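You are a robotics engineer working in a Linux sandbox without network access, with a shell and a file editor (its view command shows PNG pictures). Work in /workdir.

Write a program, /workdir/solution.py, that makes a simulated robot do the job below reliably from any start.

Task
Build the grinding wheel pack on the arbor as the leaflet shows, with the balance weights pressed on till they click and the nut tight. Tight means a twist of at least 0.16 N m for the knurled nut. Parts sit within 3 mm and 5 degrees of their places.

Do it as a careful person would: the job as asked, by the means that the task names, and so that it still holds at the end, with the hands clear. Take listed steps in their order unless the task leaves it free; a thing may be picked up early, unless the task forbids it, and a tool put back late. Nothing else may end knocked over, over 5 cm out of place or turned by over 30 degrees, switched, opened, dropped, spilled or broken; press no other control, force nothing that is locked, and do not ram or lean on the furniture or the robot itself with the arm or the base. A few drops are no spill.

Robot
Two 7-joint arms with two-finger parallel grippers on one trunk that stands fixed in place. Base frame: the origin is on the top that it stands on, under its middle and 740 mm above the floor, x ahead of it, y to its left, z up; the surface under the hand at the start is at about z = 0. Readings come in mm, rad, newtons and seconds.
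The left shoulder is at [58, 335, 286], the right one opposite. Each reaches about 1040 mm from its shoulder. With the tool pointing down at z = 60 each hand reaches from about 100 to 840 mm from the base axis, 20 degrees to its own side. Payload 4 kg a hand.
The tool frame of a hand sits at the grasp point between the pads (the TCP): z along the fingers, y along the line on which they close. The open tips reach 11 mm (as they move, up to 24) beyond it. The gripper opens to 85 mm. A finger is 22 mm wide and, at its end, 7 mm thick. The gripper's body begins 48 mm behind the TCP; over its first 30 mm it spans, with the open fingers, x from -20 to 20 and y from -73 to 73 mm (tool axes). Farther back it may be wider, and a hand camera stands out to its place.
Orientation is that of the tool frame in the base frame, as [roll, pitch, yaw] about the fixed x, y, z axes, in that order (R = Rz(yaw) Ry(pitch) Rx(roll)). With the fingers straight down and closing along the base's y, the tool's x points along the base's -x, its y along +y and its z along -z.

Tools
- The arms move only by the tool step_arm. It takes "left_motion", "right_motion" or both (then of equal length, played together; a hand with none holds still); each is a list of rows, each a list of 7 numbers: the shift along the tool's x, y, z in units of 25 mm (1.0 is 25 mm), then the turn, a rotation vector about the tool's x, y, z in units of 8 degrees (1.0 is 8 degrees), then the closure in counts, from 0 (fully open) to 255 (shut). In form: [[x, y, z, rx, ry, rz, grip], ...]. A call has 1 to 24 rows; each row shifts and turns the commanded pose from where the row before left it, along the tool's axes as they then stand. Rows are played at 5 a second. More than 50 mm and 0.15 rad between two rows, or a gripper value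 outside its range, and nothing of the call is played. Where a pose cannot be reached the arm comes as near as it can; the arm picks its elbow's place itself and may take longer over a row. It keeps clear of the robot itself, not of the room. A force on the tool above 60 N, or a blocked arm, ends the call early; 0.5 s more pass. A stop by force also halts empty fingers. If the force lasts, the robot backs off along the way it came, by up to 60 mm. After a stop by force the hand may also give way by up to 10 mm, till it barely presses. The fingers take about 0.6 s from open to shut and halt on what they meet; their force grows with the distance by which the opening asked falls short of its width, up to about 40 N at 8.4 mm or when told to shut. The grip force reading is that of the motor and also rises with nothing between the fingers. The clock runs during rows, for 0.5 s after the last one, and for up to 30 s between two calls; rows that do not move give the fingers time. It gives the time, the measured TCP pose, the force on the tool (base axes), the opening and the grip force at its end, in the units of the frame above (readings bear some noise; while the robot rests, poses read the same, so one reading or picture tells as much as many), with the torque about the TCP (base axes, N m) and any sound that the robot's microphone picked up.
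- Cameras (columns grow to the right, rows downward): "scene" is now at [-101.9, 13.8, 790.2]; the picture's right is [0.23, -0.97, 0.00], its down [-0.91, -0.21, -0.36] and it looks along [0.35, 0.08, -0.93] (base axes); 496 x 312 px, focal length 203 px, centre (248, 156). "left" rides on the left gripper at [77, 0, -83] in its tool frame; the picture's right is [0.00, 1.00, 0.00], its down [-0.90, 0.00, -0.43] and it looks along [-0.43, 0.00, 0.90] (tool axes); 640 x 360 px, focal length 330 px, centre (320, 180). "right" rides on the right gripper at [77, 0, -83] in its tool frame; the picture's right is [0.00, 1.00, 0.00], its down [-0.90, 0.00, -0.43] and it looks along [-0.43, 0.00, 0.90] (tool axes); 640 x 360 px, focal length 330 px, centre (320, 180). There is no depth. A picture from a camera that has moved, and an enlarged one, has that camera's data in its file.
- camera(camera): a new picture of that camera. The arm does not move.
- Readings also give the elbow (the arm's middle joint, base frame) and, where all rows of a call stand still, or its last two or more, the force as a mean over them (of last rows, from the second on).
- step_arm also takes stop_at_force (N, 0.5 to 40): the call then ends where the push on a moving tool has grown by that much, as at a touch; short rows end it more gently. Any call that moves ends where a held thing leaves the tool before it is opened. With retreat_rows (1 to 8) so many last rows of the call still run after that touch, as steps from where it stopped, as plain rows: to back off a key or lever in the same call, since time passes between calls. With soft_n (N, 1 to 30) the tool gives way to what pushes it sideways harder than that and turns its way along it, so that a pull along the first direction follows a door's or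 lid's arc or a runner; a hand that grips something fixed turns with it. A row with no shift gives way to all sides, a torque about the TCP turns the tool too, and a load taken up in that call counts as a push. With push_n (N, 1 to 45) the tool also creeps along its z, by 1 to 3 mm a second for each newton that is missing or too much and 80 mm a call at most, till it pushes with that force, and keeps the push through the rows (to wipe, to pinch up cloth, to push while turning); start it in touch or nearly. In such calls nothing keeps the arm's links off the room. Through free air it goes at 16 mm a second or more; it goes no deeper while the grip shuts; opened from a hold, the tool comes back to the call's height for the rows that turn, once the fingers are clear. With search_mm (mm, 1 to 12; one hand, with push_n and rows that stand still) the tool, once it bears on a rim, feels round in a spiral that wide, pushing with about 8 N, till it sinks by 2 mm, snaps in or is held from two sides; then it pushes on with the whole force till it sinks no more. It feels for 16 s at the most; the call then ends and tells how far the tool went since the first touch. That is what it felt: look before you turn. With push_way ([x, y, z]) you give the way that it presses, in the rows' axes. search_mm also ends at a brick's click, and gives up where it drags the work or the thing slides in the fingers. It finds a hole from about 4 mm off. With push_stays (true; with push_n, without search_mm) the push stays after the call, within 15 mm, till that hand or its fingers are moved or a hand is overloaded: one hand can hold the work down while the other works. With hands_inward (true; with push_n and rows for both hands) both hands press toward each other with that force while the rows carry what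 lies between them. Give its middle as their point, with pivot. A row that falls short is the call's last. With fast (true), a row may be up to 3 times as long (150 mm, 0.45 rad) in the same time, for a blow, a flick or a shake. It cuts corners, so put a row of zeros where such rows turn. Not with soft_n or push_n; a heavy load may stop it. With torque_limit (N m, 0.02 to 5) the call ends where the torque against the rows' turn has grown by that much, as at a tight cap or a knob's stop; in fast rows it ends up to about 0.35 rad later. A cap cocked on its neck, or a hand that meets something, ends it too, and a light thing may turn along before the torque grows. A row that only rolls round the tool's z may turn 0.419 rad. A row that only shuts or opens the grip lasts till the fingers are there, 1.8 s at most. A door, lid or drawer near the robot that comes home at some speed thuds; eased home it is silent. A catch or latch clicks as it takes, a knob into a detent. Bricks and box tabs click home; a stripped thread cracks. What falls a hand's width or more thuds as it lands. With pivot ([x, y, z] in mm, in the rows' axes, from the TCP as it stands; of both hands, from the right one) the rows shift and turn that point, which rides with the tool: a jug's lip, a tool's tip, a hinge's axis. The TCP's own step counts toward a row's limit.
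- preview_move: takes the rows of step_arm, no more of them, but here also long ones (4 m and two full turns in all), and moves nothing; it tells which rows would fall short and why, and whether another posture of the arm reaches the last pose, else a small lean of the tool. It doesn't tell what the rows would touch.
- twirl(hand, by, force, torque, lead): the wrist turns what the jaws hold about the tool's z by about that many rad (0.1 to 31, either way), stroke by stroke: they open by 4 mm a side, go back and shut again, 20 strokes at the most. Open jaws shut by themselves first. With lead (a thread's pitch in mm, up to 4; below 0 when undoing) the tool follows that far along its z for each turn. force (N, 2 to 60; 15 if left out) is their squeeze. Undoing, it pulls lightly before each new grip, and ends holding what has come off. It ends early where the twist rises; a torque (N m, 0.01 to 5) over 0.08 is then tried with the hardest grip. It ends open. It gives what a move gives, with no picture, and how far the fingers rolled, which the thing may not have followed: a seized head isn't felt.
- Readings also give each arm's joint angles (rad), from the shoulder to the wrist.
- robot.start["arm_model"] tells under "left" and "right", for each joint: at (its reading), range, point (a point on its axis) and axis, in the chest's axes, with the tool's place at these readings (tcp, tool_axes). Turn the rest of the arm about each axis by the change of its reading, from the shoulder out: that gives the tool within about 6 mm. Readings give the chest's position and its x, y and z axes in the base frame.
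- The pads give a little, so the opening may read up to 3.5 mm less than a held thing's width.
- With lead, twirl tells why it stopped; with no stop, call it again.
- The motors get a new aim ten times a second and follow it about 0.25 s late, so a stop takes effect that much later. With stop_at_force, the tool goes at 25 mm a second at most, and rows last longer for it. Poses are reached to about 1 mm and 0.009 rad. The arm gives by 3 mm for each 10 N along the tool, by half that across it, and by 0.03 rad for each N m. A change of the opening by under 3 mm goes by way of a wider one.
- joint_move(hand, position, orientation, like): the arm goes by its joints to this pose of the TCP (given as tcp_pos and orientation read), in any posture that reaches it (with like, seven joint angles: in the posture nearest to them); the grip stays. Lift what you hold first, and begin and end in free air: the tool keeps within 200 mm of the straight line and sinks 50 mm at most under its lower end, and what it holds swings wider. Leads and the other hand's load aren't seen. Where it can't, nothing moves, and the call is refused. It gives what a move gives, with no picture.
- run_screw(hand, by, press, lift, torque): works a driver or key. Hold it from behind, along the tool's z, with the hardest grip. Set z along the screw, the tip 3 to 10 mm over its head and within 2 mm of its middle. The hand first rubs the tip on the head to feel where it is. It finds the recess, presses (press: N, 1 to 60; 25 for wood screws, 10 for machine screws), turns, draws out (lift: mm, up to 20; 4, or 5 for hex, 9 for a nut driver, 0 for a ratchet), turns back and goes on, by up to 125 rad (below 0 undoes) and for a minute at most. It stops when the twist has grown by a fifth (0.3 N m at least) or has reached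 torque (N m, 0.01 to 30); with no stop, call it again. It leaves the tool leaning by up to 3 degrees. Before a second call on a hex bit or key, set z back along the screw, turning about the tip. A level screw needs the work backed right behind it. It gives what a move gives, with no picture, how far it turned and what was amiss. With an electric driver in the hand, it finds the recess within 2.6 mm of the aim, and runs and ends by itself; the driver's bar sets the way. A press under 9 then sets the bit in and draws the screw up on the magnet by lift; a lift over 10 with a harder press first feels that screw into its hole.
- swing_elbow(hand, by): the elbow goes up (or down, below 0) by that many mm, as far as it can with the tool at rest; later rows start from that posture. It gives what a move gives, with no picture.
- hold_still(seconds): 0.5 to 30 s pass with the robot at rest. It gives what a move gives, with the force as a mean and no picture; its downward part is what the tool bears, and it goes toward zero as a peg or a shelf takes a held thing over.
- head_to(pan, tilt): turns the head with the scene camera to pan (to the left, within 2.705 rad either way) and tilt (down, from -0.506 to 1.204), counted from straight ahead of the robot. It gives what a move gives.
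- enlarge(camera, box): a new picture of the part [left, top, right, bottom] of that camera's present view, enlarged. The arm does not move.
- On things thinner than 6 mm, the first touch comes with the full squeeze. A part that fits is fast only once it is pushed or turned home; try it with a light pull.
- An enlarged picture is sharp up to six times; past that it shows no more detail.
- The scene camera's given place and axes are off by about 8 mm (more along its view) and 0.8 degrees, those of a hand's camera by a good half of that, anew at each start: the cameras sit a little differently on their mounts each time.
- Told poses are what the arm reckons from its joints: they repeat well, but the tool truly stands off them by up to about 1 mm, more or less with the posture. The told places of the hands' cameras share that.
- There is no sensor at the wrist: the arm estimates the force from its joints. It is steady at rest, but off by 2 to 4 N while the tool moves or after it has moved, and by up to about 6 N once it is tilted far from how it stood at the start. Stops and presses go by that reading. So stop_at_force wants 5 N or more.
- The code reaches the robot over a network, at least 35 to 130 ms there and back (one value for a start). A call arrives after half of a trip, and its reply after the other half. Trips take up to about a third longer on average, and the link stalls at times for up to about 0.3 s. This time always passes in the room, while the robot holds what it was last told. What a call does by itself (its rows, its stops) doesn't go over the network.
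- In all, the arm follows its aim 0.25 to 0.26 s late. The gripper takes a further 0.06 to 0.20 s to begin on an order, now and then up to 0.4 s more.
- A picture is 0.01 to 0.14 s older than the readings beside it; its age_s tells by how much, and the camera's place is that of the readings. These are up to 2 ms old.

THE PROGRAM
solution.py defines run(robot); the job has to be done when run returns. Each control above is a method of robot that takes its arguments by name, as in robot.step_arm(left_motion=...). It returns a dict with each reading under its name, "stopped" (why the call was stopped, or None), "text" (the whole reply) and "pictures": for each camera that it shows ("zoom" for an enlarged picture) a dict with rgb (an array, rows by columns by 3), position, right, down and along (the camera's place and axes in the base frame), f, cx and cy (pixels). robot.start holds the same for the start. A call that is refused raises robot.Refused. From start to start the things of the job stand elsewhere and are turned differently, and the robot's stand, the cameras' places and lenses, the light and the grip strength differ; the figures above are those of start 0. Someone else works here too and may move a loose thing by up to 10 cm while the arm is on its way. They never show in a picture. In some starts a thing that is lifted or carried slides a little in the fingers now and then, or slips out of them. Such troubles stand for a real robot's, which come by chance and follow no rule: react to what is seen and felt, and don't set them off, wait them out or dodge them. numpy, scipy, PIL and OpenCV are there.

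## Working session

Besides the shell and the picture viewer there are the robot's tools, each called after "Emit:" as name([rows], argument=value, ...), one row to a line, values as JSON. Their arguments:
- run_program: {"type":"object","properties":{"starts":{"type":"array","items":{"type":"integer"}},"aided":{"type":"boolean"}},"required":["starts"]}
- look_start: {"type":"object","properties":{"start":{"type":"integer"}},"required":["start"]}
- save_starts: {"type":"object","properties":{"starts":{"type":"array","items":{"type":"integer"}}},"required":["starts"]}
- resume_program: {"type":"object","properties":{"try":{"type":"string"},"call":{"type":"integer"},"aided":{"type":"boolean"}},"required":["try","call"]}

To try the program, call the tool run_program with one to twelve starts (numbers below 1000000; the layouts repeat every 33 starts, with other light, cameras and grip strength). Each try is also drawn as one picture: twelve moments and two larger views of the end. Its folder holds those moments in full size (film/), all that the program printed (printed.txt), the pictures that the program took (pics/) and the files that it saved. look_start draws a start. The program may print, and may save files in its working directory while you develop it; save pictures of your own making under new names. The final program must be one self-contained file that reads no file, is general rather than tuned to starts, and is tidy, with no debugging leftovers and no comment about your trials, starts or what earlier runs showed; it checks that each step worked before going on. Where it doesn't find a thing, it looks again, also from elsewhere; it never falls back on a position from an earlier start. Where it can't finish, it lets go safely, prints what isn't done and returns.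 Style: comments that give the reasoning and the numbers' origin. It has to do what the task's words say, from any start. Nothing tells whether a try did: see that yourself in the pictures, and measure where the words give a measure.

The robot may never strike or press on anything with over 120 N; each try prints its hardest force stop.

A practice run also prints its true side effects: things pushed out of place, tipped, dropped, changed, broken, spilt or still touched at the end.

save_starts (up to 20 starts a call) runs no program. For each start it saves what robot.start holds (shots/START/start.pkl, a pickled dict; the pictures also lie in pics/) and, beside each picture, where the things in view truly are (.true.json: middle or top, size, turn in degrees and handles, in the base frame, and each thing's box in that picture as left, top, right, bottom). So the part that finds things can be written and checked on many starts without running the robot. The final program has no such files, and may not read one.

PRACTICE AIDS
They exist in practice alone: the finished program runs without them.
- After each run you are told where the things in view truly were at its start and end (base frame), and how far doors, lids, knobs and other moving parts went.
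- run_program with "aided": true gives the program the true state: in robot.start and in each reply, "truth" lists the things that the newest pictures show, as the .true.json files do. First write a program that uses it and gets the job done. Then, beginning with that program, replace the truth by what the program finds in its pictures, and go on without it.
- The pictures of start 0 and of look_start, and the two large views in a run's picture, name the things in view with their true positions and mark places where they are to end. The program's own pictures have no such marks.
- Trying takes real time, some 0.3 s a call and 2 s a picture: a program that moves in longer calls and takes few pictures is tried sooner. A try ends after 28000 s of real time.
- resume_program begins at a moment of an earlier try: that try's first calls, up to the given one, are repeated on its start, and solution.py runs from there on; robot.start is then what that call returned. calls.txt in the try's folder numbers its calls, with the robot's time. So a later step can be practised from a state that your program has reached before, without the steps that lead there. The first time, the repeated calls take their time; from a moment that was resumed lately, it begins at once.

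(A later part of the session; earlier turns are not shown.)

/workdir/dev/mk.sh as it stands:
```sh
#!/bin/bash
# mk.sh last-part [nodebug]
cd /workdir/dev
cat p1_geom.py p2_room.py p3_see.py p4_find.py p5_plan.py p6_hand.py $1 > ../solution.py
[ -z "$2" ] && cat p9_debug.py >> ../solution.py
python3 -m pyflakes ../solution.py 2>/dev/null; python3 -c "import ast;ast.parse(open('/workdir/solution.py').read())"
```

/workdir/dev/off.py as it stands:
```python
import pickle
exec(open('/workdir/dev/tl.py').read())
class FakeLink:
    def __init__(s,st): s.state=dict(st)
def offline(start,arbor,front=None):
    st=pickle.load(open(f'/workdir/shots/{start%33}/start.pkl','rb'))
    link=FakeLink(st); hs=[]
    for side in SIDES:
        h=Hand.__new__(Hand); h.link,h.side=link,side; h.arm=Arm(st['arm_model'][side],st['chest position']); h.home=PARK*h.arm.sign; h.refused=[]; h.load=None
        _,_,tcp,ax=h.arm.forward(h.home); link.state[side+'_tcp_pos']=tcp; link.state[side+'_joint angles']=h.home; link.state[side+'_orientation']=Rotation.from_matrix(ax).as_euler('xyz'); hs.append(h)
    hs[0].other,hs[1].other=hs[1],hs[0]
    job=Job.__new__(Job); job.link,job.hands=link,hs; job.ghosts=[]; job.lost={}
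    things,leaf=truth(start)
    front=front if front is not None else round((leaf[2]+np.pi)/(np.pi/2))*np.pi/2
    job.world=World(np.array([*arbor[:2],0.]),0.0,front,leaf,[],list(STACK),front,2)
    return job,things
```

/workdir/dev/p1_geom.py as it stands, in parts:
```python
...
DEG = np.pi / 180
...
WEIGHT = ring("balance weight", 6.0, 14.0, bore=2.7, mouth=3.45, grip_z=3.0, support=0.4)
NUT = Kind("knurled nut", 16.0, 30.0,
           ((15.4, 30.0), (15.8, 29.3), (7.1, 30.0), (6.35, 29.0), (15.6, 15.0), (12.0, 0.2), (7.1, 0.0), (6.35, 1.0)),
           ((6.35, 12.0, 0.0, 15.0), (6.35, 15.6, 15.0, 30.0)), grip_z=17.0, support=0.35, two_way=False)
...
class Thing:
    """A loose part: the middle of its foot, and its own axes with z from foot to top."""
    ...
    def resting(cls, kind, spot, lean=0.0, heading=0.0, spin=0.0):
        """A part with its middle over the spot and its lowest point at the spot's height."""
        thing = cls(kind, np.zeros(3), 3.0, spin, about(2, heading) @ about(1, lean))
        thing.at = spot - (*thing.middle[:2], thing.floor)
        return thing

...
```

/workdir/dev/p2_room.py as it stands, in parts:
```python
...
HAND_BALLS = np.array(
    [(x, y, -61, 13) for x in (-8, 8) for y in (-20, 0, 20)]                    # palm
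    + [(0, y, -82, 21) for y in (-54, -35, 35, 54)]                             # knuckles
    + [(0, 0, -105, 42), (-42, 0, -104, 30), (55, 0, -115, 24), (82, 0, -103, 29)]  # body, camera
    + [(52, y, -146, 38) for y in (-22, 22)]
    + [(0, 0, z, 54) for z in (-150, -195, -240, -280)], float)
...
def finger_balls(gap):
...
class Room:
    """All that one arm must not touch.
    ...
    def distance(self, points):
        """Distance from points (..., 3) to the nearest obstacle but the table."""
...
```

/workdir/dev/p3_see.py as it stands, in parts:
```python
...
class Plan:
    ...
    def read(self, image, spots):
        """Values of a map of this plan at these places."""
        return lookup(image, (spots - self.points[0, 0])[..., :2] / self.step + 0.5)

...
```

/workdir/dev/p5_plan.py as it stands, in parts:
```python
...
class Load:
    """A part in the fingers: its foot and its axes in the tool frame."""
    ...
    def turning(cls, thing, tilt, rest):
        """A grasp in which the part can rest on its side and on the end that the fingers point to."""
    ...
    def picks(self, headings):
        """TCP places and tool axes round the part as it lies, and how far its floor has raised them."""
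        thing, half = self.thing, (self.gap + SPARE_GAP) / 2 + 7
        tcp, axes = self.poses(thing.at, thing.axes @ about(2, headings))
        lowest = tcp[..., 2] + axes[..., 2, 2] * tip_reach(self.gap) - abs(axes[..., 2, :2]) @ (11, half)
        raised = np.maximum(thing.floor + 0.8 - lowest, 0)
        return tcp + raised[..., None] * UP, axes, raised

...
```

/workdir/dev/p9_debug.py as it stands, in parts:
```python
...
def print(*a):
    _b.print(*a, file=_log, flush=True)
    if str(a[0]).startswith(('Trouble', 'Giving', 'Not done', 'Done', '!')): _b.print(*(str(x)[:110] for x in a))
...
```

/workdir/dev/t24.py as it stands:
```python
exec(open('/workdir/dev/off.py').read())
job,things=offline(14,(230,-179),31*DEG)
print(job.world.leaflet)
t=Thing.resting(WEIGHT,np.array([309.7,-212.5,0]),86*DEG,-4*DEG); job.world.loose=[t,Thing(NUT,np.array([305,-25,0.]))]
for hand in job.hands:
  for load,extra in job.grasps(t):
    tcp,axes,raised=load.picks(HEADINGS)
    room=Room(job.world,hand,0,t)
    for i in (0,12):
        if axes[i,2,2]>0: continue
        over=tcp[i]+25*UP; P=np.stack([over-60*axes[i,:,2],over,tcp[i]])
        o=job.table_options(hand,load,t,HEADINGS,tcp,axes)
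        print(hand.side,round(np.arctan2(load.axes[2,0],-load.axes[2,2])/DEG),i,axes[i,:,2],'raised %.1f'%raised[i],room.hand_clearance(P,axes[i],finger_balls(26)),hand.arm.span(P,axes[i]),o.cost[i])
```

```bash
cd /workdir && sed -n 1,330p dev/p7_job.py
```

```text
# ---------------------------------------------------------------------------------------
# The job
# ---------------------------------------------------------------------------------------

# Tilts of the grasp and what they cost.  At 35 degrees the palm passes the shaft and the
# camera looks straight down the bore; twirl needs the fingers along the nut's axis.
DISC_TILTS = {35 * DEG: 0.0, 45 * DEG: 0.8, 25 * DEG: 0.8, 0.0: 1.5, 55 * DEG: 2.5}
TILTS = {WEIGHT: {35 * DEG: 0.0, 25 * DEG: 0.3, 45 * DEG: 1.0, 0.0: 2.0}, NUT: {0.0: 0.0}}
# A part is turned by a quarter at a time, the hand going from 55 degrees on one side of the
# plumb line to 35 on the other; more would put the camera on the table.  90 only moves it.
TURNING_TILTS = (55, -35, 145, -125, 90, -90)
PITCH = 1.75    # of an M12 thread
TIGHT = 0.16    # N m, from the task


@dataclass
class Seat:
    """Where a part belongs: its foot from the arbor's foot, and where its way down begins."""
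    kind: Kind
    offset: np.ndarray
    entry: float


@dataclass
class Choice:
    """A way to pick up a part; ready tells that the hand already stands before it."""
    cost: float
    hand: Hand
    load: Load
    heading: float
    joints: np.ndarray
    ready: bool


class Job:
    def __init__(self, robot):
        self.link = Link(robot)
        self.hands = left, right = [Hand(self.link, side) for side in SIDES]
        left.other, right.other = right, left
        self.world = World()
        self.table = {}                 # the table's colour in each camera
        self.head_error = np.zeros(3)   # what the head camera's places have to be shifted by
        self.ghosts = []                # sightings that a close look did not bear out
        self.lost = {}                  # for each kind, where one was last missed

    # -- Moving about -------------------------------------------------------------------

    def travel(self, hand, joints):
        self.park(hand.other)
        hand.travel(Room(self.world, hand), joints)

    def park(self, hand):
        if not hand.parked:
            hand.travel(Room(self.world, hand, idle_joints=hand.other.joints), hand.home)

    # -- Looking ------------------------------------------------------------------------

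    def is_real(self, thing, eye):
        """False for a drawing on the leaflet and for a sighting that has twice proved false."""
        doubts = sum(ghost.kind is thing.kind and ghost.overlaps(thing, 0) for ghost in self.ghosts)
        return doubts < 2 and self.world.leaflet_distance(np.linspace(thing.middle, eye, 150)).min() > 0

    def note(self, things, eye, doubt):
        """Enters what a camera at eye has found; a surer sighting replaces a less sure one."""
        world, seen = self.world, []
        for thing in things:
            sight = np.linspace(thing.at + thing.top * UP, eye, 150)
            from_axis = np.linalg.norm((sight - world.arbor)[:, :2], axis=1)
            on_pack = from_axis[0] < 45 or (world.built and from_axis[sight[:, 2] < world.stack_top + 20].min() < 25)
            if on_pack or not self.is_real(thing, eye):
                continue
            thing.doubt = doubt
            twins = [known for known in world.loose if known.overlaps(thing, known.doubt + doubt)]
            if all(known.doubt >= doubt for known in twins):
                world.loose = [known for known in world.loose if known not in twins] + [thing]
                seen.append(thing)
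        return seen

    def seek_fallen(self, hand, plan, kind):
        """Looks closely at each place of the plan where a part may have come down, however it lies."""
        world, table, (eye, axes) = self.world, self.table[hand.side], hand.camera_pose
        centre = plan.view.slide(eye + axes[:, 2], 0.0)
        size = 4 * kind.radius * max(kind.radius, kind.height / 2)
        patches = [(place * (1, 1, 0), kind.radius + 4) for area, place in odd_patches(plan, table, world.hulls())
                   if 0.15 * size < area < 3 * size]
        # On the pack, the plate or another part it makes no patch of its own.
        perches = [(world.arbor + world.stack_top * UP, 27)]
        perches += [(world.arbor + about(2, world.front) @ screw * (0.8, 0.8, 1), 27) for screw in SCREWS]
        perches += [(t.middle * (1, 1, 0) + t.top * UP, t.reach) for t in world.loose if t.kind.radius > kind.radius]
        known = [world.arbor + offset + kind.height / 2 * UP for piece, offset in world.pack() if piece is kind]
        for group in (patches, [perch for perch in perches if np.linalg.norm((perch[0] - centre)[:2]) < 170]):
            for spot, reach in sorted(group, key=lambda entry: np.linalg.norm(entry[0] - centre))[:8]:
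                guess = Thing.resting(kind, spot)
                if world.missing(kind) <= 0 or not self.is_real(guess, eye):
                    continue
                view = hand.view_of(guess, reach)
                thing, found = find_pose(view, guess, reach)
                others = known + [other.middle for other in world.loose if other.kind is kind]
                if (found.support > kind.support + 0.1 and thing.floor > -1 and has_colour(view, thing, table)
                        and all(rod_distance(other, eye, 2 * thing.middle - eye) > kind.radius / 2 for other in others)
                        and self.is_real(thing, eye)):
                    world.loose.append(thing)

    def scan(self, hand=None, wanted=None):
        """Maps the table in enlarged tiles, from a hand's camera or the head's."""
        world, camera = self.world, hand.side if hand else "scene"
        pose = hand.camera_pose if hand else ()
        wide = View.of(self.link("camera", camera=camera)["pictures"][camera], *pose)
        if camera not in self.table:
            self.table[camera] = table_colour(wide)
        table, middle, half = self.table[camera], (520, 0), (560, 720)
        rough = Plan([wide], middle, half, 0.0, 20.0)
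        n = 3 if hand else 5        # either way about one pixel to the millimetre
        size = wide.size / n
        boxes = np.unique(wide.project(rough.points[is_table(rough.log, table) & rough.seen]) // size, axis=0)
        tiles = [View.of(self.link.enlarged(camera, wide, box * size - 2, (box + 1) * size + 2), *pose)
                 for box in boxes]
        plan = Plan(tiles or [wide], middle, half, 10.0, 1.0)
        if world.arbor is None:
            world.arbor, world.front = find_plate(plan, table) or (None, 0.0)
        if world.arbor is not None and world.leaflet is None:
            world.leaflet = find_leaflet(wide, table, world.arbor)
        if world.leaflet is not None:
            # The plate's lettered side is the one that faces away from the leaflet.
            world.front += np.pi * (np.cos(world.front - world.leaflet[2]) > 0)
            parts = find_parts(plan, table)
            for thing in parts if hand is None else ():
                thing.at += self.head_error
            self.note(parts, wide.eye, 8.0 if hand else 12.0)
            if hand and wanted:
                self.seek_fallen(hand, plan, wanted)

    def survey(self):
        """Parks the arms out of the view, then finds arbor, leaflet and parts."""
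        world = self.world
        for hand in self.hands:
            hand.move(hand.tcp + 75 * UP)   # well over the leaflet, or as high as the arm reaches
            hand.follow([hand.home])
        for pan, hand in ((0.0, None), (0.0, self.hands[0]), (0.0, self.hands[1]), (0.5, None), (-0.5, None)):
            if world.leaflet is None:
                self.link("head_to", pan=pan, tilt=1.02)
                self.scan(hand)
        if world.leaflet is None:
            raise GiveUp("the arbor and its leaflet were not found")
        # The hand cameras are measured in, the head's is not: the arbor ties its map to theirs.
        fits = [hand.measure(world.pack(), world.arbor, np.eye(3), [20, 20, 1, 0.003, 0.003, 0.03], 40)
                for hand in self.hands]
        fits = [found for found in fits if found.support > 0.5]
        if fits:
            self.head_error = (np.mean([found.at for found in fits], 0) - world.arbor) * (1, 1, 0)
            world.arbor, world.doubt = world.arbor + self.head_error, 6.0
            world.front += np.mean([np.arctan2(found.axes[1, 0], found.axes[0, 0]) for found in fits])
            world.leaflet = tuple(world.leaflet + self.head_error)
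            for thing in world.loose:
                thing.at += self.head_error
        for hand in self.hands:
            self.table[hand.side] = table_colour(hand.view())

    def look_at(self, spot, wanted, turned=0.0):
        """Maps the table from 380 mm over a spot, if a hand can get there."""
        best = (np.inf, None, None)
        for hand, tilt in product(self.hands, (25 * DEG, 50 * DEG)):
            axes = tool_axes(HEADINGS, tilt)
            tcp = spot - axes @ (CAMERA_EYE + 380 * CAMERA_AXES[:, 2])
            options = rate(Room(self.world, hand), hand, HEADINGS, np.stack([tcp, tcp]), axes, 85.0)
            options.cost += tilt + 2 * hand.parked + 3 * np.cos(HEADINGS - turned)
            best = min(best, (options.cost.min(), hand, options.best()[1]), key=lambda entry: entry[0])
        if best[1] is not None:
            self.travel(best[1], best[2])
            self.scan(best[1], wanted)

    def find(self, kind):
        """The known loose parts of a kind; if there is none, looks from ever more places."""
        def from_parked(hand):
            for arm in self.hands:
                self.park(arm)
            self.scan(hand, kind)

        arbor, quarters = self.world.arbor, np.arange(4) * 90 * DEG
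        looks = [partial(self.look_at, self.lost[kind], kind, turned) for turned in quarters[::2] if kind in self.lost]
        looks += [partial(from_parked, hand) for hand in (*self.hands, None)]
        looks += [partial(self.look_at, arbor + 120 * level(heading), kind, heading) for heading in quarters]
        looks += [partial(self.look_at, np.array([x, y, 0.0]), kind) for x in (150, 750) for y in (-480, -160, 160, 480)]
        for look in [lambda: None, *looks]:
            look()
            things = [thing for thing in self.world.loose if thing.kind is kind]
            if things:
                return things
        if self.ghosts:
            self.ghosts.clear()     # one of them may have been real after all
            raise Trouble(f"no {kind.name} is to be seen")
        raise GiveUp(f"no {kind.name} is to be seen")

    def inspect(self, hand, thing):
        """Looks at a part and its neighbours from near by; gives the part as now known, or None."""
        world, table, wide = self.world, self.table[hand.side], hand.view()
        world.loose.remove(thing)
        seen = self.note(find_parts(Plan([wide], thing.middle, 150, 10.0, 1.0), table), wide.eye, 3.0)
        same = next((other for other in seen if other.kind is thing.kind and other.overlaps(thing, 25)), None)
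        if same:
            world.loose.remove(same)
        guess = same or thing
        view = hand.view_of(guess, guess.doubt + 3)
        better, found = find_pose(view, guess, guess.doubt + 3)
        if found.support < thing.kind.support or better.floor < -1 or not (same or has_colour(view, better, table)):
            self.ghosts.append(thing)
            self.lost[thing.kind] = thing.middle * (1, 1, 0)
            return None
        better.doubt = 2.0
        world.loose.append(better)
        return better

    def measure_load(self, hand):
        """Measures how the part sits in the fingers now; it may have slid or turned."""
        load, kind = hand.load, hand.load.thing.kind
        found = hand.measure(load.thing.pieces(), hand.foot, hand.axes @ load.axes,
                             [3, 1, 2, 0.01, 0.08, 0.1 if kind.pins else STILL], 7)
        if found.support < kind.support:
            raise Trouble(f"the {kind.name} does not sit in the fingers as it should")
        # The line of sight is measured well, the distance along it only by the part's size, to
        # some 18 mm / radius.  So the old distance stands unless the part has visibly shifted.
        sight, shift = unit(hand.foot - hand.camera_pose[0]), found.at - hand.foot
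        if np.linalg.norm(np.cross(shift, sight)) < 1.2 and abs(shift @ sight) < 18 / kind.radius:
            found.at -= sight * (shift @ sight)
        load.at, load.axes = (found.at - hand.tcp) @ hand.axes, hand.axes.T @ found.axes

    def measure_pack(self, hand):
        """The pack's pose as this hand sees it now, which shares the errors of its own place."""
        world = self.world
        screens = [(hand.load.thing.kind, hand.foot - world.arbor)] if hand.load else []
        found = hand.measure(world.pack(), world.arbor, np.eye(3),
                             [world.doubt + 2, world.doubt + 2, 1, 0.003, 0.003, 0.03], world.doubt + 4, screens)
        if found.support < 0.4:
            raise Trouble("the pack does not look as it should")
        world.arbor, world.doubt = found.at * (1, 1, 0), 0.0
        return found

    # -- Choosing hand and grasp --------------------------------------------------------

    def way_up(self, thing, axes):
        """The way to and from a part, per mm of height: straight up, but along the fingers near the pack."""
        under = thing.floor < COLLAR_Z - 5 and np.linalg.norm((thing.middle - self.world.arbor)[:2]) < 50 + thing.reach
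        return axes[..., 2] / np.minimum(axes[..., 2:, 2], -0.5) if under else UP

    def table_options(self, hand, load, place, headings, tcp, axes):
        """Picking up or setting down: from a view of the place, over it, then down."""
        over = tcp + 25 * self.way_up(place, axes)
        return rate(Room(self.world, hand, place.floor, but=load.thing), hand, headings,
                    np.stack([over - 60 * axes[..., 2], over, tcp]), axes, load.gap + SPARE_GAP)

    def seat_options(self, hand, load, seat, headings=HEADINGS):
        """Seating: from a view of the seat past the part, over the seat, then down."""
        foot = self.world.arbor + seat.offset
        aside = foot * (1, 1, 0) + (TIP_Z + 14) * UP - (load.gap / 2 + 26) * level(headings)
        feet = np.stack(np.broadcast_arrays(aside, foot * (1, 1, 0) + seat.entry * UP, foot))
        return rate(Room(self.world, hand, foot[2]), hand, headings, *load.upright(feet, headings),
                    load.gap + SPARE_GAP)

    def grasps(self, thing):
        """(load, cost) for each way to hold a part; one that only moves it costs 40."""
        if thing.lean < 50 * DEG:
            for tilt, cost in TILTS.get(thing.kind, DISC_TILTS).items():
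                yield Load.planned(thing, tilt), cost
            for tilt, cost in DISC_TILTS.items():
                yield Load.planned(thing, tilt, rest=0.0), cost + 40
            return
        upside_down = thing.lean > 130 * DEG
        for tilt in TURNING_TILTS:
            end = 0 if abs(tilt) < 90 else 180
            stands = not upside_down and abs(tilt) != 90 and (end == 0 or thing.kind.two_way)
            rest = end if stands else 90 * np.sign(tilt)
            yield Load.turning(thing, tilt * DEG, rest * DEG), 0 if stands or upside_down else 40

    def choices(self, thing, seat):
        """The ways in which the hands can pick up a part and take it on toward its seat."""
        for hand, (load, extra) in product(self.hands, self.grasps(thing)):
            tcp, axes, raised = load.picks(HEADINGS)
            slant = abs(axes[:, 2, 1])      # the fingers have to close within 12 degrees of level
            fits = (raised < 5) & (slant < 0.21)
            if not fits.any():
                continue
            picks = self.table_options(hand, load, thing, HEADINGS, tcp, axes)
            cost = np.where(fits, picks.cost + raised + 20 * slant + extra, np.inf)
            if load.rest is None and cost.min() < np.inf:
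                seating = self.seat_options(hand, load, seat).cost
                if thing.kind.pins:
                    # Its pins have to end at set headings, so pick and seating go in pairs.
                    shift = round((self.world.front - thing.spin) / HEADINGS[1])
                    cost += np.tile(np.roll(seating, -shift).reshape(3, -1).min(0), 3)
                else:
                    cost += seating.min()
            ready = ((axes * hand.axes).sum((1, 2)) > 2.95) & (
                np.linalg.norm(tcp + 25 * self.way_up(thing, axes) - 60 * axes[..., 2] - hand.tcp, axis=1) < 45)
            cost += 1.0 * (hand.parked and not hand.other.parked) - 5.0 * ready
            if cost.min() < np.inf:
                i = cost.argmin()
                yield Choice(cost[i], hand, load, HEADINGS[i], picks.joints[i], ready[i])

    def choose(self, things, seat):
        choices = [choice for thing in things for choice in self.choices(thing, seat)]
        if not choices:
            raise GiveUp(f"no hand can get at the {seat.kind.name}")
        return min(choices, key=lambda choice: choice.cost)

    def rests(self, hand):
        """(part, posture) for free places round the arbor where this hand can set its load down."""
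        load, thing = hand.load, hand.load.thing
        spots = np.vstack([self.world.arbor + radius * level(HEADINGS) for radius in (130, 170)])
        spots = spots[Room(self.world, hand).distance(spots) > thing.kind.radius + 45]
        for spot in sorted(spots, key=lambda spot: np.linalg.norm(spot - hand.tcp)):
            places = [Thing.resting(thing.kind, spot, load.rest or 0.0, heading, thing.spin) for heading in HEADINGS]
            poses = load.poses(np.array([p.at for p in places]), np.array([p.axes for p in places]))
            options = self.table_options(hand, load, places[0], HEADINGS, *poses)
            yield from ((places[i], options.joints[i]) for i in options.cost.argsort()[:6] if options.cost[i] < 15)

    # -- Handling -----------------------------------------------------------------------

    def pick(self, hand, load, heading):
        """From the view of the part to holding it well up."""
        world, thing = self.world, load.thing
        tcp, axes, _ = load.picks(heading)
        way, tilt = self.way_up(thing, axes), 0.03 if thing.lean else 0.002
        hand.go(tcp + (thing.top - thing.floor + 14) * way, axes)
        for _ in range(3):
            blocked = hand.move(tcp, axes, stop_at_force=8) and hand.tcp[2] > tcp[2] + 2
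            # A last look, as the part may be moved while the hand is on its way.
            now, found = fit_thing(hand.view_of(thing, 6), thing, [6, 6, thing.kind.radius / 30, tilt, tilt, 0.05], 6)
            if found.support < thing.kind.support or blocked:
```

```bash
cd /workdir && sed -n 330,600p dev/p7_job.py
```

```text
            if found.support < thing.kind.support or blocked:
                hand.move(hand.tcp + 40 * way)
                raise Trouble(f"the {thing.kind.name} is not between the fingers")
            thing.at, thing.axes = now.at - now.floor * (now.floor < 3) * UP, now.axes
            tcp, axes, _ = load.picks(heading)
            if np.linalg.norm((tcp - hand.tcp)[:2]) < 2.0:
                break
        hand.open_to(load.gap - 9)      # 8.4 mm short of the width gives the full grip
        if abs(hand.gap - load.gap + 1) > 2.8:
            raise Trouble(f"the fingers did not close on the {thing.kind.name}")
        hand.load = load
        load.at = (thing.at - hand.tcp) @ hand.axes
        thing.spin = thing.spin_in(hand.axes @ load.axes)
        world.loose.remove(thing)
        hand.go(hand.tcp + (70 if thing.floor < COLLAR_Z - 5 else TIP_Z + 35 - thing.floor) * way)
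        if load.rest is None:
            self.measure_load(hand)

    def let_go(self, hand, height):
        """Opens the fingers and lifts their tips to that height."""
        load, foot = hand.load, hand.foot
        hand.load = None
        hand.open_to(load.gap + SPARE_GAP)
        hand.go(hand.tcp + (height - foot[2]) * UP)

    def set_down(self, hand, seat=None):
        """Lays the held part on a free place, if it may be one from where it can go on to the seat."""
        load = hand.load
        good = (rest for rest in islice(self.rests(hand), 60)
                if seat is None or any(choice.cost < 25 for choice in self.choices(rest[0], seat)))
        place, joints = next(chain(good, self.rests(hand)), (None, None))
        if place is None:
            raise GiveUp(f"there is no place to set the {load.thing.kind.name} down")
        self.travel(hand, joints)
        with suppress(Trouble):     # the grasp as it was made is then the best guess
            self.measure_load(hand)
        hand.go(*load.poses(place.at + 25 * UP, place.axes))
        hand.move(hand.tcp - 35 * UP, step=2.5, stop_at_force=7)
        place.at[:2] = hand.foot[:2]
        self.world.loose.append(settle(place))
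        self.let_go(hand, place.at[2] + 70)

    def fetch(self, seat):
        """Gets a part for the seat into a hand that can seat it."""
        inspected = None
        for _ in range(16):
            holder = next((hand for hand in self.hands if hand.load), None)
            if holder and holder.load.rest is None:
                return holder
            if holder:
                self.set_down(holder, seat)
                continue
            choice = self.choose(self.find(seat.kind), seat)
            hand, load = choice.hand, choice.load
            if choice.ready and load.thing is inspected:
                self.pick(hand, load, choice.heading)
            else:
                if abs(choice.joints - hand.joints).max() > 0.02:
                    self.travel(hand, choice.joints)
                hand.open_to(load.gap + SPARE_GAP)
                inspected = self.inspect(hand, load.thing)
        raise Trouble(f"the {seat.kind.name} could not be picked up")

    def line_up(self, hand, seat):
        """Brings the held part over its seat; gives the seat's place as this hand sees it."""
        load = hand.load
        # The leaflet's view from above has one of the flange's pins toward the plate's lettered side.
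        headings = self.world.front - load.thing.spin + THIRDS if seat.kind.pins else HEADINGS
        options = self.seat_options(hand, load, seat, headings)
        load.attempts += 1
        if options.cost.min() == np.inf or load.attempts > 3:
            load.rest = 0.0
            raise Trouble(f"the {seat.kind.name} can't be seated as it is held")
        heading, joints = options.best()
        self.travel(hand, joints)
        self.measure_load(hand)
        pack = self.measure_pack(hand)
        over = pack.at + pack.axes @ (seat.offset * (1, 1, 0) + 120 * UP)
        over[2] = seat.entry
        hand.go(*load.upright(over * (1, 1, 0) + (TIP_Z + 8) * UP, heading))
        for _ in range(4):
            self.measure_load(hand)
            lean = np.linalg.norm((hand.axes @ load.axes)[:2, 2])
            if np.linalg.norm((hand.foot - over)[:2]) < 0.7 and lean < 1.2 * DEG:
                break
            hand.go(*load.upright(over, heading))
        return over * (1, 1, 0) + seat.offset[2] * UP, heading

    # -- The leaflet's steps ------------------------------------------------------------

    def lower(self, hand, foot, force, step=20.0):
        """Lowers the held part till it meets something; tells how far over foot that was."""
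        # The arm gives 3 mm for each 10 N, so the aim has to lie that much and more below.
        hand.move(hand.tcp + (foot[2] - 2 - 0.4 * force - hand.foot[2]) * UP, step=step, stop_at_force=force)
        return hand.foot[2] - foot[2]

    def put_disc(self):
        world = self.world
        kind = STACK[len(world.built)]
        seat = Seat(kind, world.stack_top * UP, TIP_Z + 5)
        hand = self.fetch(seat)
        thing = hand.load.thing
        foot, heading = self.line_up(hand, seat)
        # A brush against the shaft can pass for the seat, so a stop too high gets a firmer try.
        if all(self.lower(hand, foot, force) > 2.5 for force in (10, 15)):
            raise Trouble(f"the {kind.name} stopped short of its place")
        self.let_go(hand, TIP_Z + 30)
        found = hand.measure([(kind, np.zeros(3))], foot, np.eye(3), [1, 1, 3, 0.03, 0.03, STILL], 4,
                             [(ARBOR, -seat.offset)])
        if found.support < kind.support or np.linalg.norm(found.at - foot) > 4:
            self.lost[kind] = world.arbor
            raise Trouble(f"the {kind.name} does not lie in its place")
        world.built.append(kind)
        if kind is BLUE:
            world.pin_angle = heading + thing.spin

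    def put_weight(self):
        world = self.world
        seat = Seat(WEIGHT, world.pin(world.weights), world.stack_top + PIN.height + 5)
        hand = self.fetch(seat)
        foot, _ = self.line_up(hand, seat)
        for force in (7, 10):
            self.lower(hand, foot, force, step=1.2)
            if clicked := hand.heard:
                break
        else:
            self.measure_load(hand)
            if hand.foot[2] - foot[2] > PIN.height - 2.5:
                raise Trouble("the balance weight missed its pin")
        grasp, hand.load = hand.load, None
        hand.open_to(grasp.gap + SPARE_GAP)
        if not clicked:
            # A weak grip slides before the catch takes, so the shut fingertips press on its top.
            hand.go(hand.tcp + 20 * UP)
            hand.open_to(0)
            for force in (14, 20, 28):
                hand.move(hand.tcp - 18 * UP, step=1.5, stop_at_force=force)
                if hand.heard:
                    break
            else:
                raise Trouble("the balance weight did not click")
        world.weights += 1
        hand.go(hand.tcp + 40 * UP)

    def put_nut(self):
        """Stands the nut on the thread's tip; the fingers stay round it."""
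        world = self.world
        seat = Seat(NUT, world.stack_top * UP, TIP_Z + 5)
        hand = self.fetch(seat)
        foot, _ = self.line_up(hand, seat)
        self.lower(hand, foot, 6, step=1.5)
        if hand.foot[2] > TIP_Z + 1:
            raise Trouble("the knurled nut did not take the thread's tip")
        world.nut_z, hand.load = hand.foot[2], None

    def reach_nut(self):
        """Measures the nut on its thread and has a hand's fingers round it; gives that hand."""
        world = self.world
        grasp = Load.planned(Thing(NUT, world.arbor), 0.0)
        foot = world.arbor + world.nut_z * UP
        hand = min(self.hands, key=lambda hand: np.linalg.norm(hand.tcp - foot))
        if np.linalg.norm(hand.tcp + hand.axes @ grasp.at - foot) > 10:
            seat = Seat(NUT, world.nut_z * UP, TIP_Z + NUT.height)
            options = {hand: self.seat_options(hand, grasp, seat) for hand in self.hands}
            hand = min(self.hands, key=lambda hand: options[hand].cost.min())
            heading, joints = options[hand].best()
            self.travel(hand, joints)
            hand.open_to(grasp.gap + SPARE_GAP)
            hand.go(hand.tcp + 20 * UP)
            hand.go(*grasp.upright(foot + 25 * UP, heading))
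        found = hand.measure([(NUT, np.zeros(3))], foot, np.eye(3), [2, 2, 3, 0.02, 0.02, STILL], 7)
        if found.support < NUT.support:
            world.nut_z, self.lost[NUT] = None, world.arbor
            raise Trouble("the knurled nut is not on the thread")
        world.nut_z = found.at[2]
        tcp = found.at - hand.axes @ grasp.at
        if np.linalg.norm(tcp - hand.tcp) > 2.5:
            hand.move(tcp, stop_at_force=8)
        return hand

    def tighten(self):
        world = self.world
        hand = self.reach_nut()
        for _ in range(8):
            turns = (world.nut_z - world.stack_top) / PITCH + 1
            met = hand.twirl(min(31.0, 2 * np.pi * turns), 0.75 * TIGHT, lead=PITCH)
            hand = self.reach_nut()
            if met and world.nut_z < world.stack_top + 3:
                break
        else:
            raise Trouble("the knurled nut does not run down")
        # The aim is half as much again as the task's twist.  A weak grip slips short of that;
        # brisk turns then add some, and twirl's own gauge tells whether it is enough.
        if not hand.twirl(0.6, 1.5 * TIGHT):
            sixth = np.tile([0, 0, 0, 0, 0, 20 / 8], (3, 1))
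            for _ in range(2):
                hand.open_to(2 * NUT.radius + SPARE_GAP)
                hand.rows(-sixth)
                hand.open_to(0)
                hand.rows(sixth, torque_limit=3 * TIGHT)
            if not hand.twirl(0.3, TIGHT + 0.01):
                raise Trouble("the knurled nut does not come tight")
        world.tight = True
        hand.open_to(2 * NUT.radius + SPARE_GAP)
        hand.go(hand.tcp + 60 * UP)

    def back_off(self):
        """After trouble: empty fingers open a little, and any low hand rises straight up."""
        for hand in self.hands:
            if hand.load is None and hand.gap < 60 and not hand.parked:
                hand.open_to(hand.gap + SPARE_GAP)
            near_arbor = np.linalg.norm((hand.tcp - self.world.arbor)[:2]) < 90
            rise = (TIP_Z + 65 if near_arbor else 100) - hand.tcp[2]
            if rise > 0:
                hand.move(hand.tcp + rise * UP, step=10.0)

    def steps_left(self):
        """The leaflet's steps that are still to do, as (what, method)."""
        world = self.world
        return ([(f"put on the {kind.name}", self.put_disc) for kind in STACK[len(world.built):]]
                + [("press on a balance weight", self.put_weight)] * (3 - world.weights)
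                + [("put on the knurled nut", self.put_nut)] * (world.nut_z is None)
                + [("tighten the knurled nut", self.tighten)] * (not world.tight))

    def build(self):
        self.survey()
        troubles, trouble = Counter(), None
        while steps := self.steps_left():
            what, step = steps[0]
            try:
                if trouble:
                    self.back_off()
                else:
                    print(f"Next: {what}.")
                if isinstance(trouble, Slipped):    # it may now lie in the way, so it is looked for at once
                    self.lost[trouble.kind] = trouble.spot
                    self.look_at(trouble.spot, trouble.kind)
                step()
                trouble = None
            except Trouble as caught:
                trouble = caught
                print(f"Trouble: {trouble}.")
                troubles[len(steps)] += 1
                if troubles[len(steps)] > 9:
                    raise GiveUp(trouble) from None

    def withdraw(self):
        """Lays down what is still held and takes the hands clear, as far as that can be done."""
        for attempt, hand in product(range(2), self.hands):
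            with suppress(Trouble, GiveUp):
                self.back_off()
                if hand.load:
                    self.set_down(hand)
                self.park(hand)


def run(robot):
    job = Job(robot)
    try:
        job.build()
    except (GiveUp, Trouble) as reason:
        print(f"Giving up: {reason}.")
    if job.world.leaflet is not None:
        job.withdraw()
    left = [what for what, _ in job.steps_left()]
    print(f"Not done: {'; '.join(left)}." if left else "Done: the pack is built and its nut is tight.")
```

```bash
cd /workdir && cat dev/tl.py dev/ed.py dev/t22.py; dev/mk.sh p7_job.py; python3 dev/t24.py; ls -la --time-style=full-iso runs | tail -8; ls runs/026 runs/026/* | head -40
```

```text
import pickle, json, sys, glob
from PIL import Image
for f in ('p1_geom.py','p2_room.py','p3_see.py','p4_find.py','p5_plan.py','p6_hand.py','p7_job.py'):
    try: src=open('/workdir/dev/'+f).read()
    except FileNotFoundError: continue
    exec(compile(src,f,'exec'))
np.set_printoptions(precision=2,suppress=True,linewidth=170)
NAMES=['back','green','spacer','pink','spacer','cream','blue']
def truth(s,extra=()):
    th=[]
    for c in ('scene','left','right'):
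        for t in json.load(open(f'/workdir/shots/{s%33}/pics/000_{c}.true.json'))['things']:
            if not any(t['centre']==y['centre'] for y in th): th.append(t)
    for t in extra:
        if not any(t['centre']==y['centre'] for y in th): th.append(t)
    out=[];w=0;leaf=None
    for t in th:
        n=t['name']
        if n=='leaflet': leaf=(t['centre'][0],t['centre'][1],np.radians(t['yaw']+90)); continue
        k={'back flange':BACK,'spacer ring':SPACER,'balance flange':BLUE,'balance weight':WEIGHT,'knurled nut':NUT}.get(n)
        if k is None: k=(GREEN,PINK,CREAM)[w]; w+=1
        out.append(Thing(k,np.array([*t['centre'][:2],0.])))
    return out,leaf
def surveys():
    for f in sorted(glob.glob('/workdir/runs/009*/survey.pkl')):
        s=int(f.split('start')[1].split('/')[0]); d=pickle.load(open(f,'rb')); yield s,d,truth(s,d['truth'])
def overlay(view,pts,name=None,col=(255,0,255)):
    im=cv2.resize(view.rgb.astype(np.uint8),None,fx=2,fy=2,interpolation=cv2.INTER_CUBIC)
    for u,v in view.project(pts)*2-.5:
        if abs(u)<1e4 and abs(v)<1e4: cv2.circle(im,(int(u*16),int(v*16)),16,col,-1,cv2.LINE_AA,4)
    if name: Image.fromarray(im).save(name)
    return im
def L(d,n): return pickle.load(open(f'/workdir/runs/{d}/{n}.pkl','rb'))
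class F:
    def __init__(s,n): s.p='/workdir/dev/'+n; s.s=open(s.p).read()
    def sub(s,a,b):
        assert s.s.count(a)==1,(s.s.count(a),a); s.s=s.s.replace(a,b); return s
    def cut(s,a,b,new):
        i=s.s.index(a); j=s.s.index(b,i) if b else len(s.s); s.s=s.s[:i]+new+s.s[j:]; return s
    def __enter__(s): return s
    def __exit__(s,t,*a):
        if t is None: open(s.p,'w').write(s.s)
import pickle,time,collections
exec(open('/workdir/dev/tl.py').read())
rows=pickle.load(open('dev/loose_rows.pkl','rb'))
KINDS={k.name:k for k in (*STACK,WEIGHT,NUT)}
from multiprocessing import Pool
def one(r):
    k=KINDS[r[0]]
    d=pickle.load(open(r[3],'rb')); v=View(d['rgb'].astype(np.float32),d['eye'],d['axes'],d['f'],d['centre'])
    t0=time.process_time(); t,f=find_pose(v,Thing(k,d['at']),6); 
    return r[0],r[1],f.support,t.lean/DEG,t.floor,np.linalg.norm((t.middle-r[2])[:2]),time.process_time()-t0,r[3],t.spin/DEG
cv2.setNumThreads(1)
res=Pool(4).map(one,rows)
for n in KINDS:
    R=[x for x in res if x[0]==n and x[1]>.45]
    print(n,len(R),'sup',np.percentile([x[2] for x in R],[0,10,50]),'off',np.percentile([x[5] for x in R],[50,100]),'time',np.percentile([x[6] for x in R],[50,100]))
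for x in res:
    if x[1]>.45 and (x[3] or abs(x[4])>.01): print(x[0],np.round(x[1:7],2),x[7][5:])
(538.0, -259.0, np.float64(0.05235987755982989))
left 55 0 [-0.51  0.04 -0.86] raised 0.0 [ 3.88  4.72 -7.78] [720.94 696.09 695.38] inf
left -35 12 [-0.78  0.05 -0.63] raised 0.0 [-61.72 -40.52 -53.02] [787.76 754.67 756.44] inf
left 145 0 [ 0.86 -0.06 -0.52] raised 0.0 [-16.  -33.7 -33.7] [528.   529.64 533.91] inf
left -125 12 [ 0.63 -0.04 -0.78] raised 0.0 [-16.   -34.74 -42.  ] [527.94 529.59 529.9 ] inf
left 90 0 [ 0.07 -0.   -1.  ] raised 0.1 [ 32.57   5.42 -14.82] [599.57 591.05 588.48] inf
left -90 12 [ 0.07 -0.   -1.  ] raised 0.1 [ 32.57  -5.96 -24.81] [599.57 591.05 588.48] inf
right 55 0 [-0.51  0.04 -0.86] raised 0.0 [ 3.88  4.72 -7.78] [469.8  433.99 432.84] inf
right -35 12 [-0.78  0.05 -0.63] raised 0.0 [-61.72 -40.52 -53.02] [558.84 515.32 517.91] inf
right 145 0 [ 0.86 -0.06 -0.52] raised 0.0 [-16.  -33.7 -33.7] [170.29 161.23 174.77] inf
right -125 12 [ 0.63 -0.04 -0.78] raised 0.0 [-16.   -34.74 -42.  ] [144.64 138.51 139.69] inf
right 90 0 [ 0.07 -0.   -1.  ] raised 0.1 [ 32.57   5.42 -14.82] [285.44 266.37 260.62] inf
right -90 12 [ 0.07 -0.   -1.  ] raised 0.1 [ 32.57  -5.96 -24.81] [285.44 266.37 260.62] inf
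drwxr-xr-x  4 agent agent 12288 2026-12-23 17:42:40.022720118 +0000 025_start17
drwxr-xr-x  4 agent agent  4096 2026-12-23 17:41:37.026717461 +0000 025_start18
drwxr-xr-x  4 agent agent 12288 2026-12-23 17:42:57.474720854 +0000 025_start7
drwxr-xr-x  4 agent agent 12288 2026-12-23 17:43:42.258722743 +0000 025_start8
drwxr-xr-x  4 agent agent  4096 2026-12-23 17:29:35.630687034 +0000 025_start9
drwxr-xr-x  4 agent agent  4096 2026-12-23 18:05:10.946777098 +0000 026_start14
drwxr-xr-x  4 agent agent  4096 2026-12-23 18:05:54.682778943 +0000 026_start19
drwxr-xr-x  4 agent agent  4096 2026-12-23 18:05:18.134777401 +0000 026_start9ls: cannot access 'runs/026': No such file or directory
ls: cannot access 'runs/026/*': No such file or directory
```

```bash
cd /workdir && cat > dev/t25.py <<'E'
exec(open('/workdir/dev/off.py').read())
job,things=offline(14,(230,-179),31*DEG)
t=Thing.resting(WEIGHT,np.array([309.7,-212.5,0]),86*DEG,-4*DEG); job.world.loose=[t,Thing(NUT,np.array([305,-25,0.]))]
hand=job.hands[1]
load=Load.turning(t,55*DEG,0)
tcp,axes,raised=load.picks(0.0)
room=Room(job.world,hand,0,t)
balls=np.vstack([HAND_BALLS,finger_balls(26)])
P=tcp+balls[:,:3]@axes.T
d=room.distance(P)-balls[:,3]; tb=P[:,2]-balls[:,3]
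print(tcp,axes)
for b,p,a,c in zip(balls,P,d,tb):
    if min(a,c)<12: print(b,p,round(a,1),round(c,1))
E
python3 dev/t25.py
```

```text
[ 320.78 -213.27   27.98] [[ 0.86 -0.07 -0.51]
 [-0.06 -1.    0.04]
 [-0.52  0.   -0.86]]
[  82.    0. -103.   29.] [ 443.81 -221.88   74.04] -7.8 45.0
[  52.  -22. -146.   38.] [ 441.79 -199.68  126.35] 10.1 88.3
[-7.   16.6  19.19  4.5 ] [ 303.77 -228.73   15.13] 21.1 10.6
[ 0.   16.6  19.19  4.5 ] [ 309.76 -229.14   11.53] 24.6 7.0
[ 7.   16.6  19.19  4.5 ] [ 315.74 -229.56    7.92] 28.1 3.4
[ 7.   16.6  12.19  4.5 ] [ 319.34 -229.81   13.92] 30.5 9.4
[ -7.   -16.6   19.19   4.5 ] [ 306.09 -195.61   15.13] 7.2 10.6
[ -7.   -16.6   12.19   4.5 ] [ 309.68 -195.86   21.13] 11.8 16.6
[  0.   -16.6   19.19   4.5 ] [ 312.07 -196.03   11.53] 12.2 7.0
[  7.   -16.6   19.19   4.5 ] [ 318.06 -196.44    7.92] 17.6 3.4
[  7.   -16.6   12.19   4.5 ] [ 321.65 -196.7    13.92] 21.0 9.4
```

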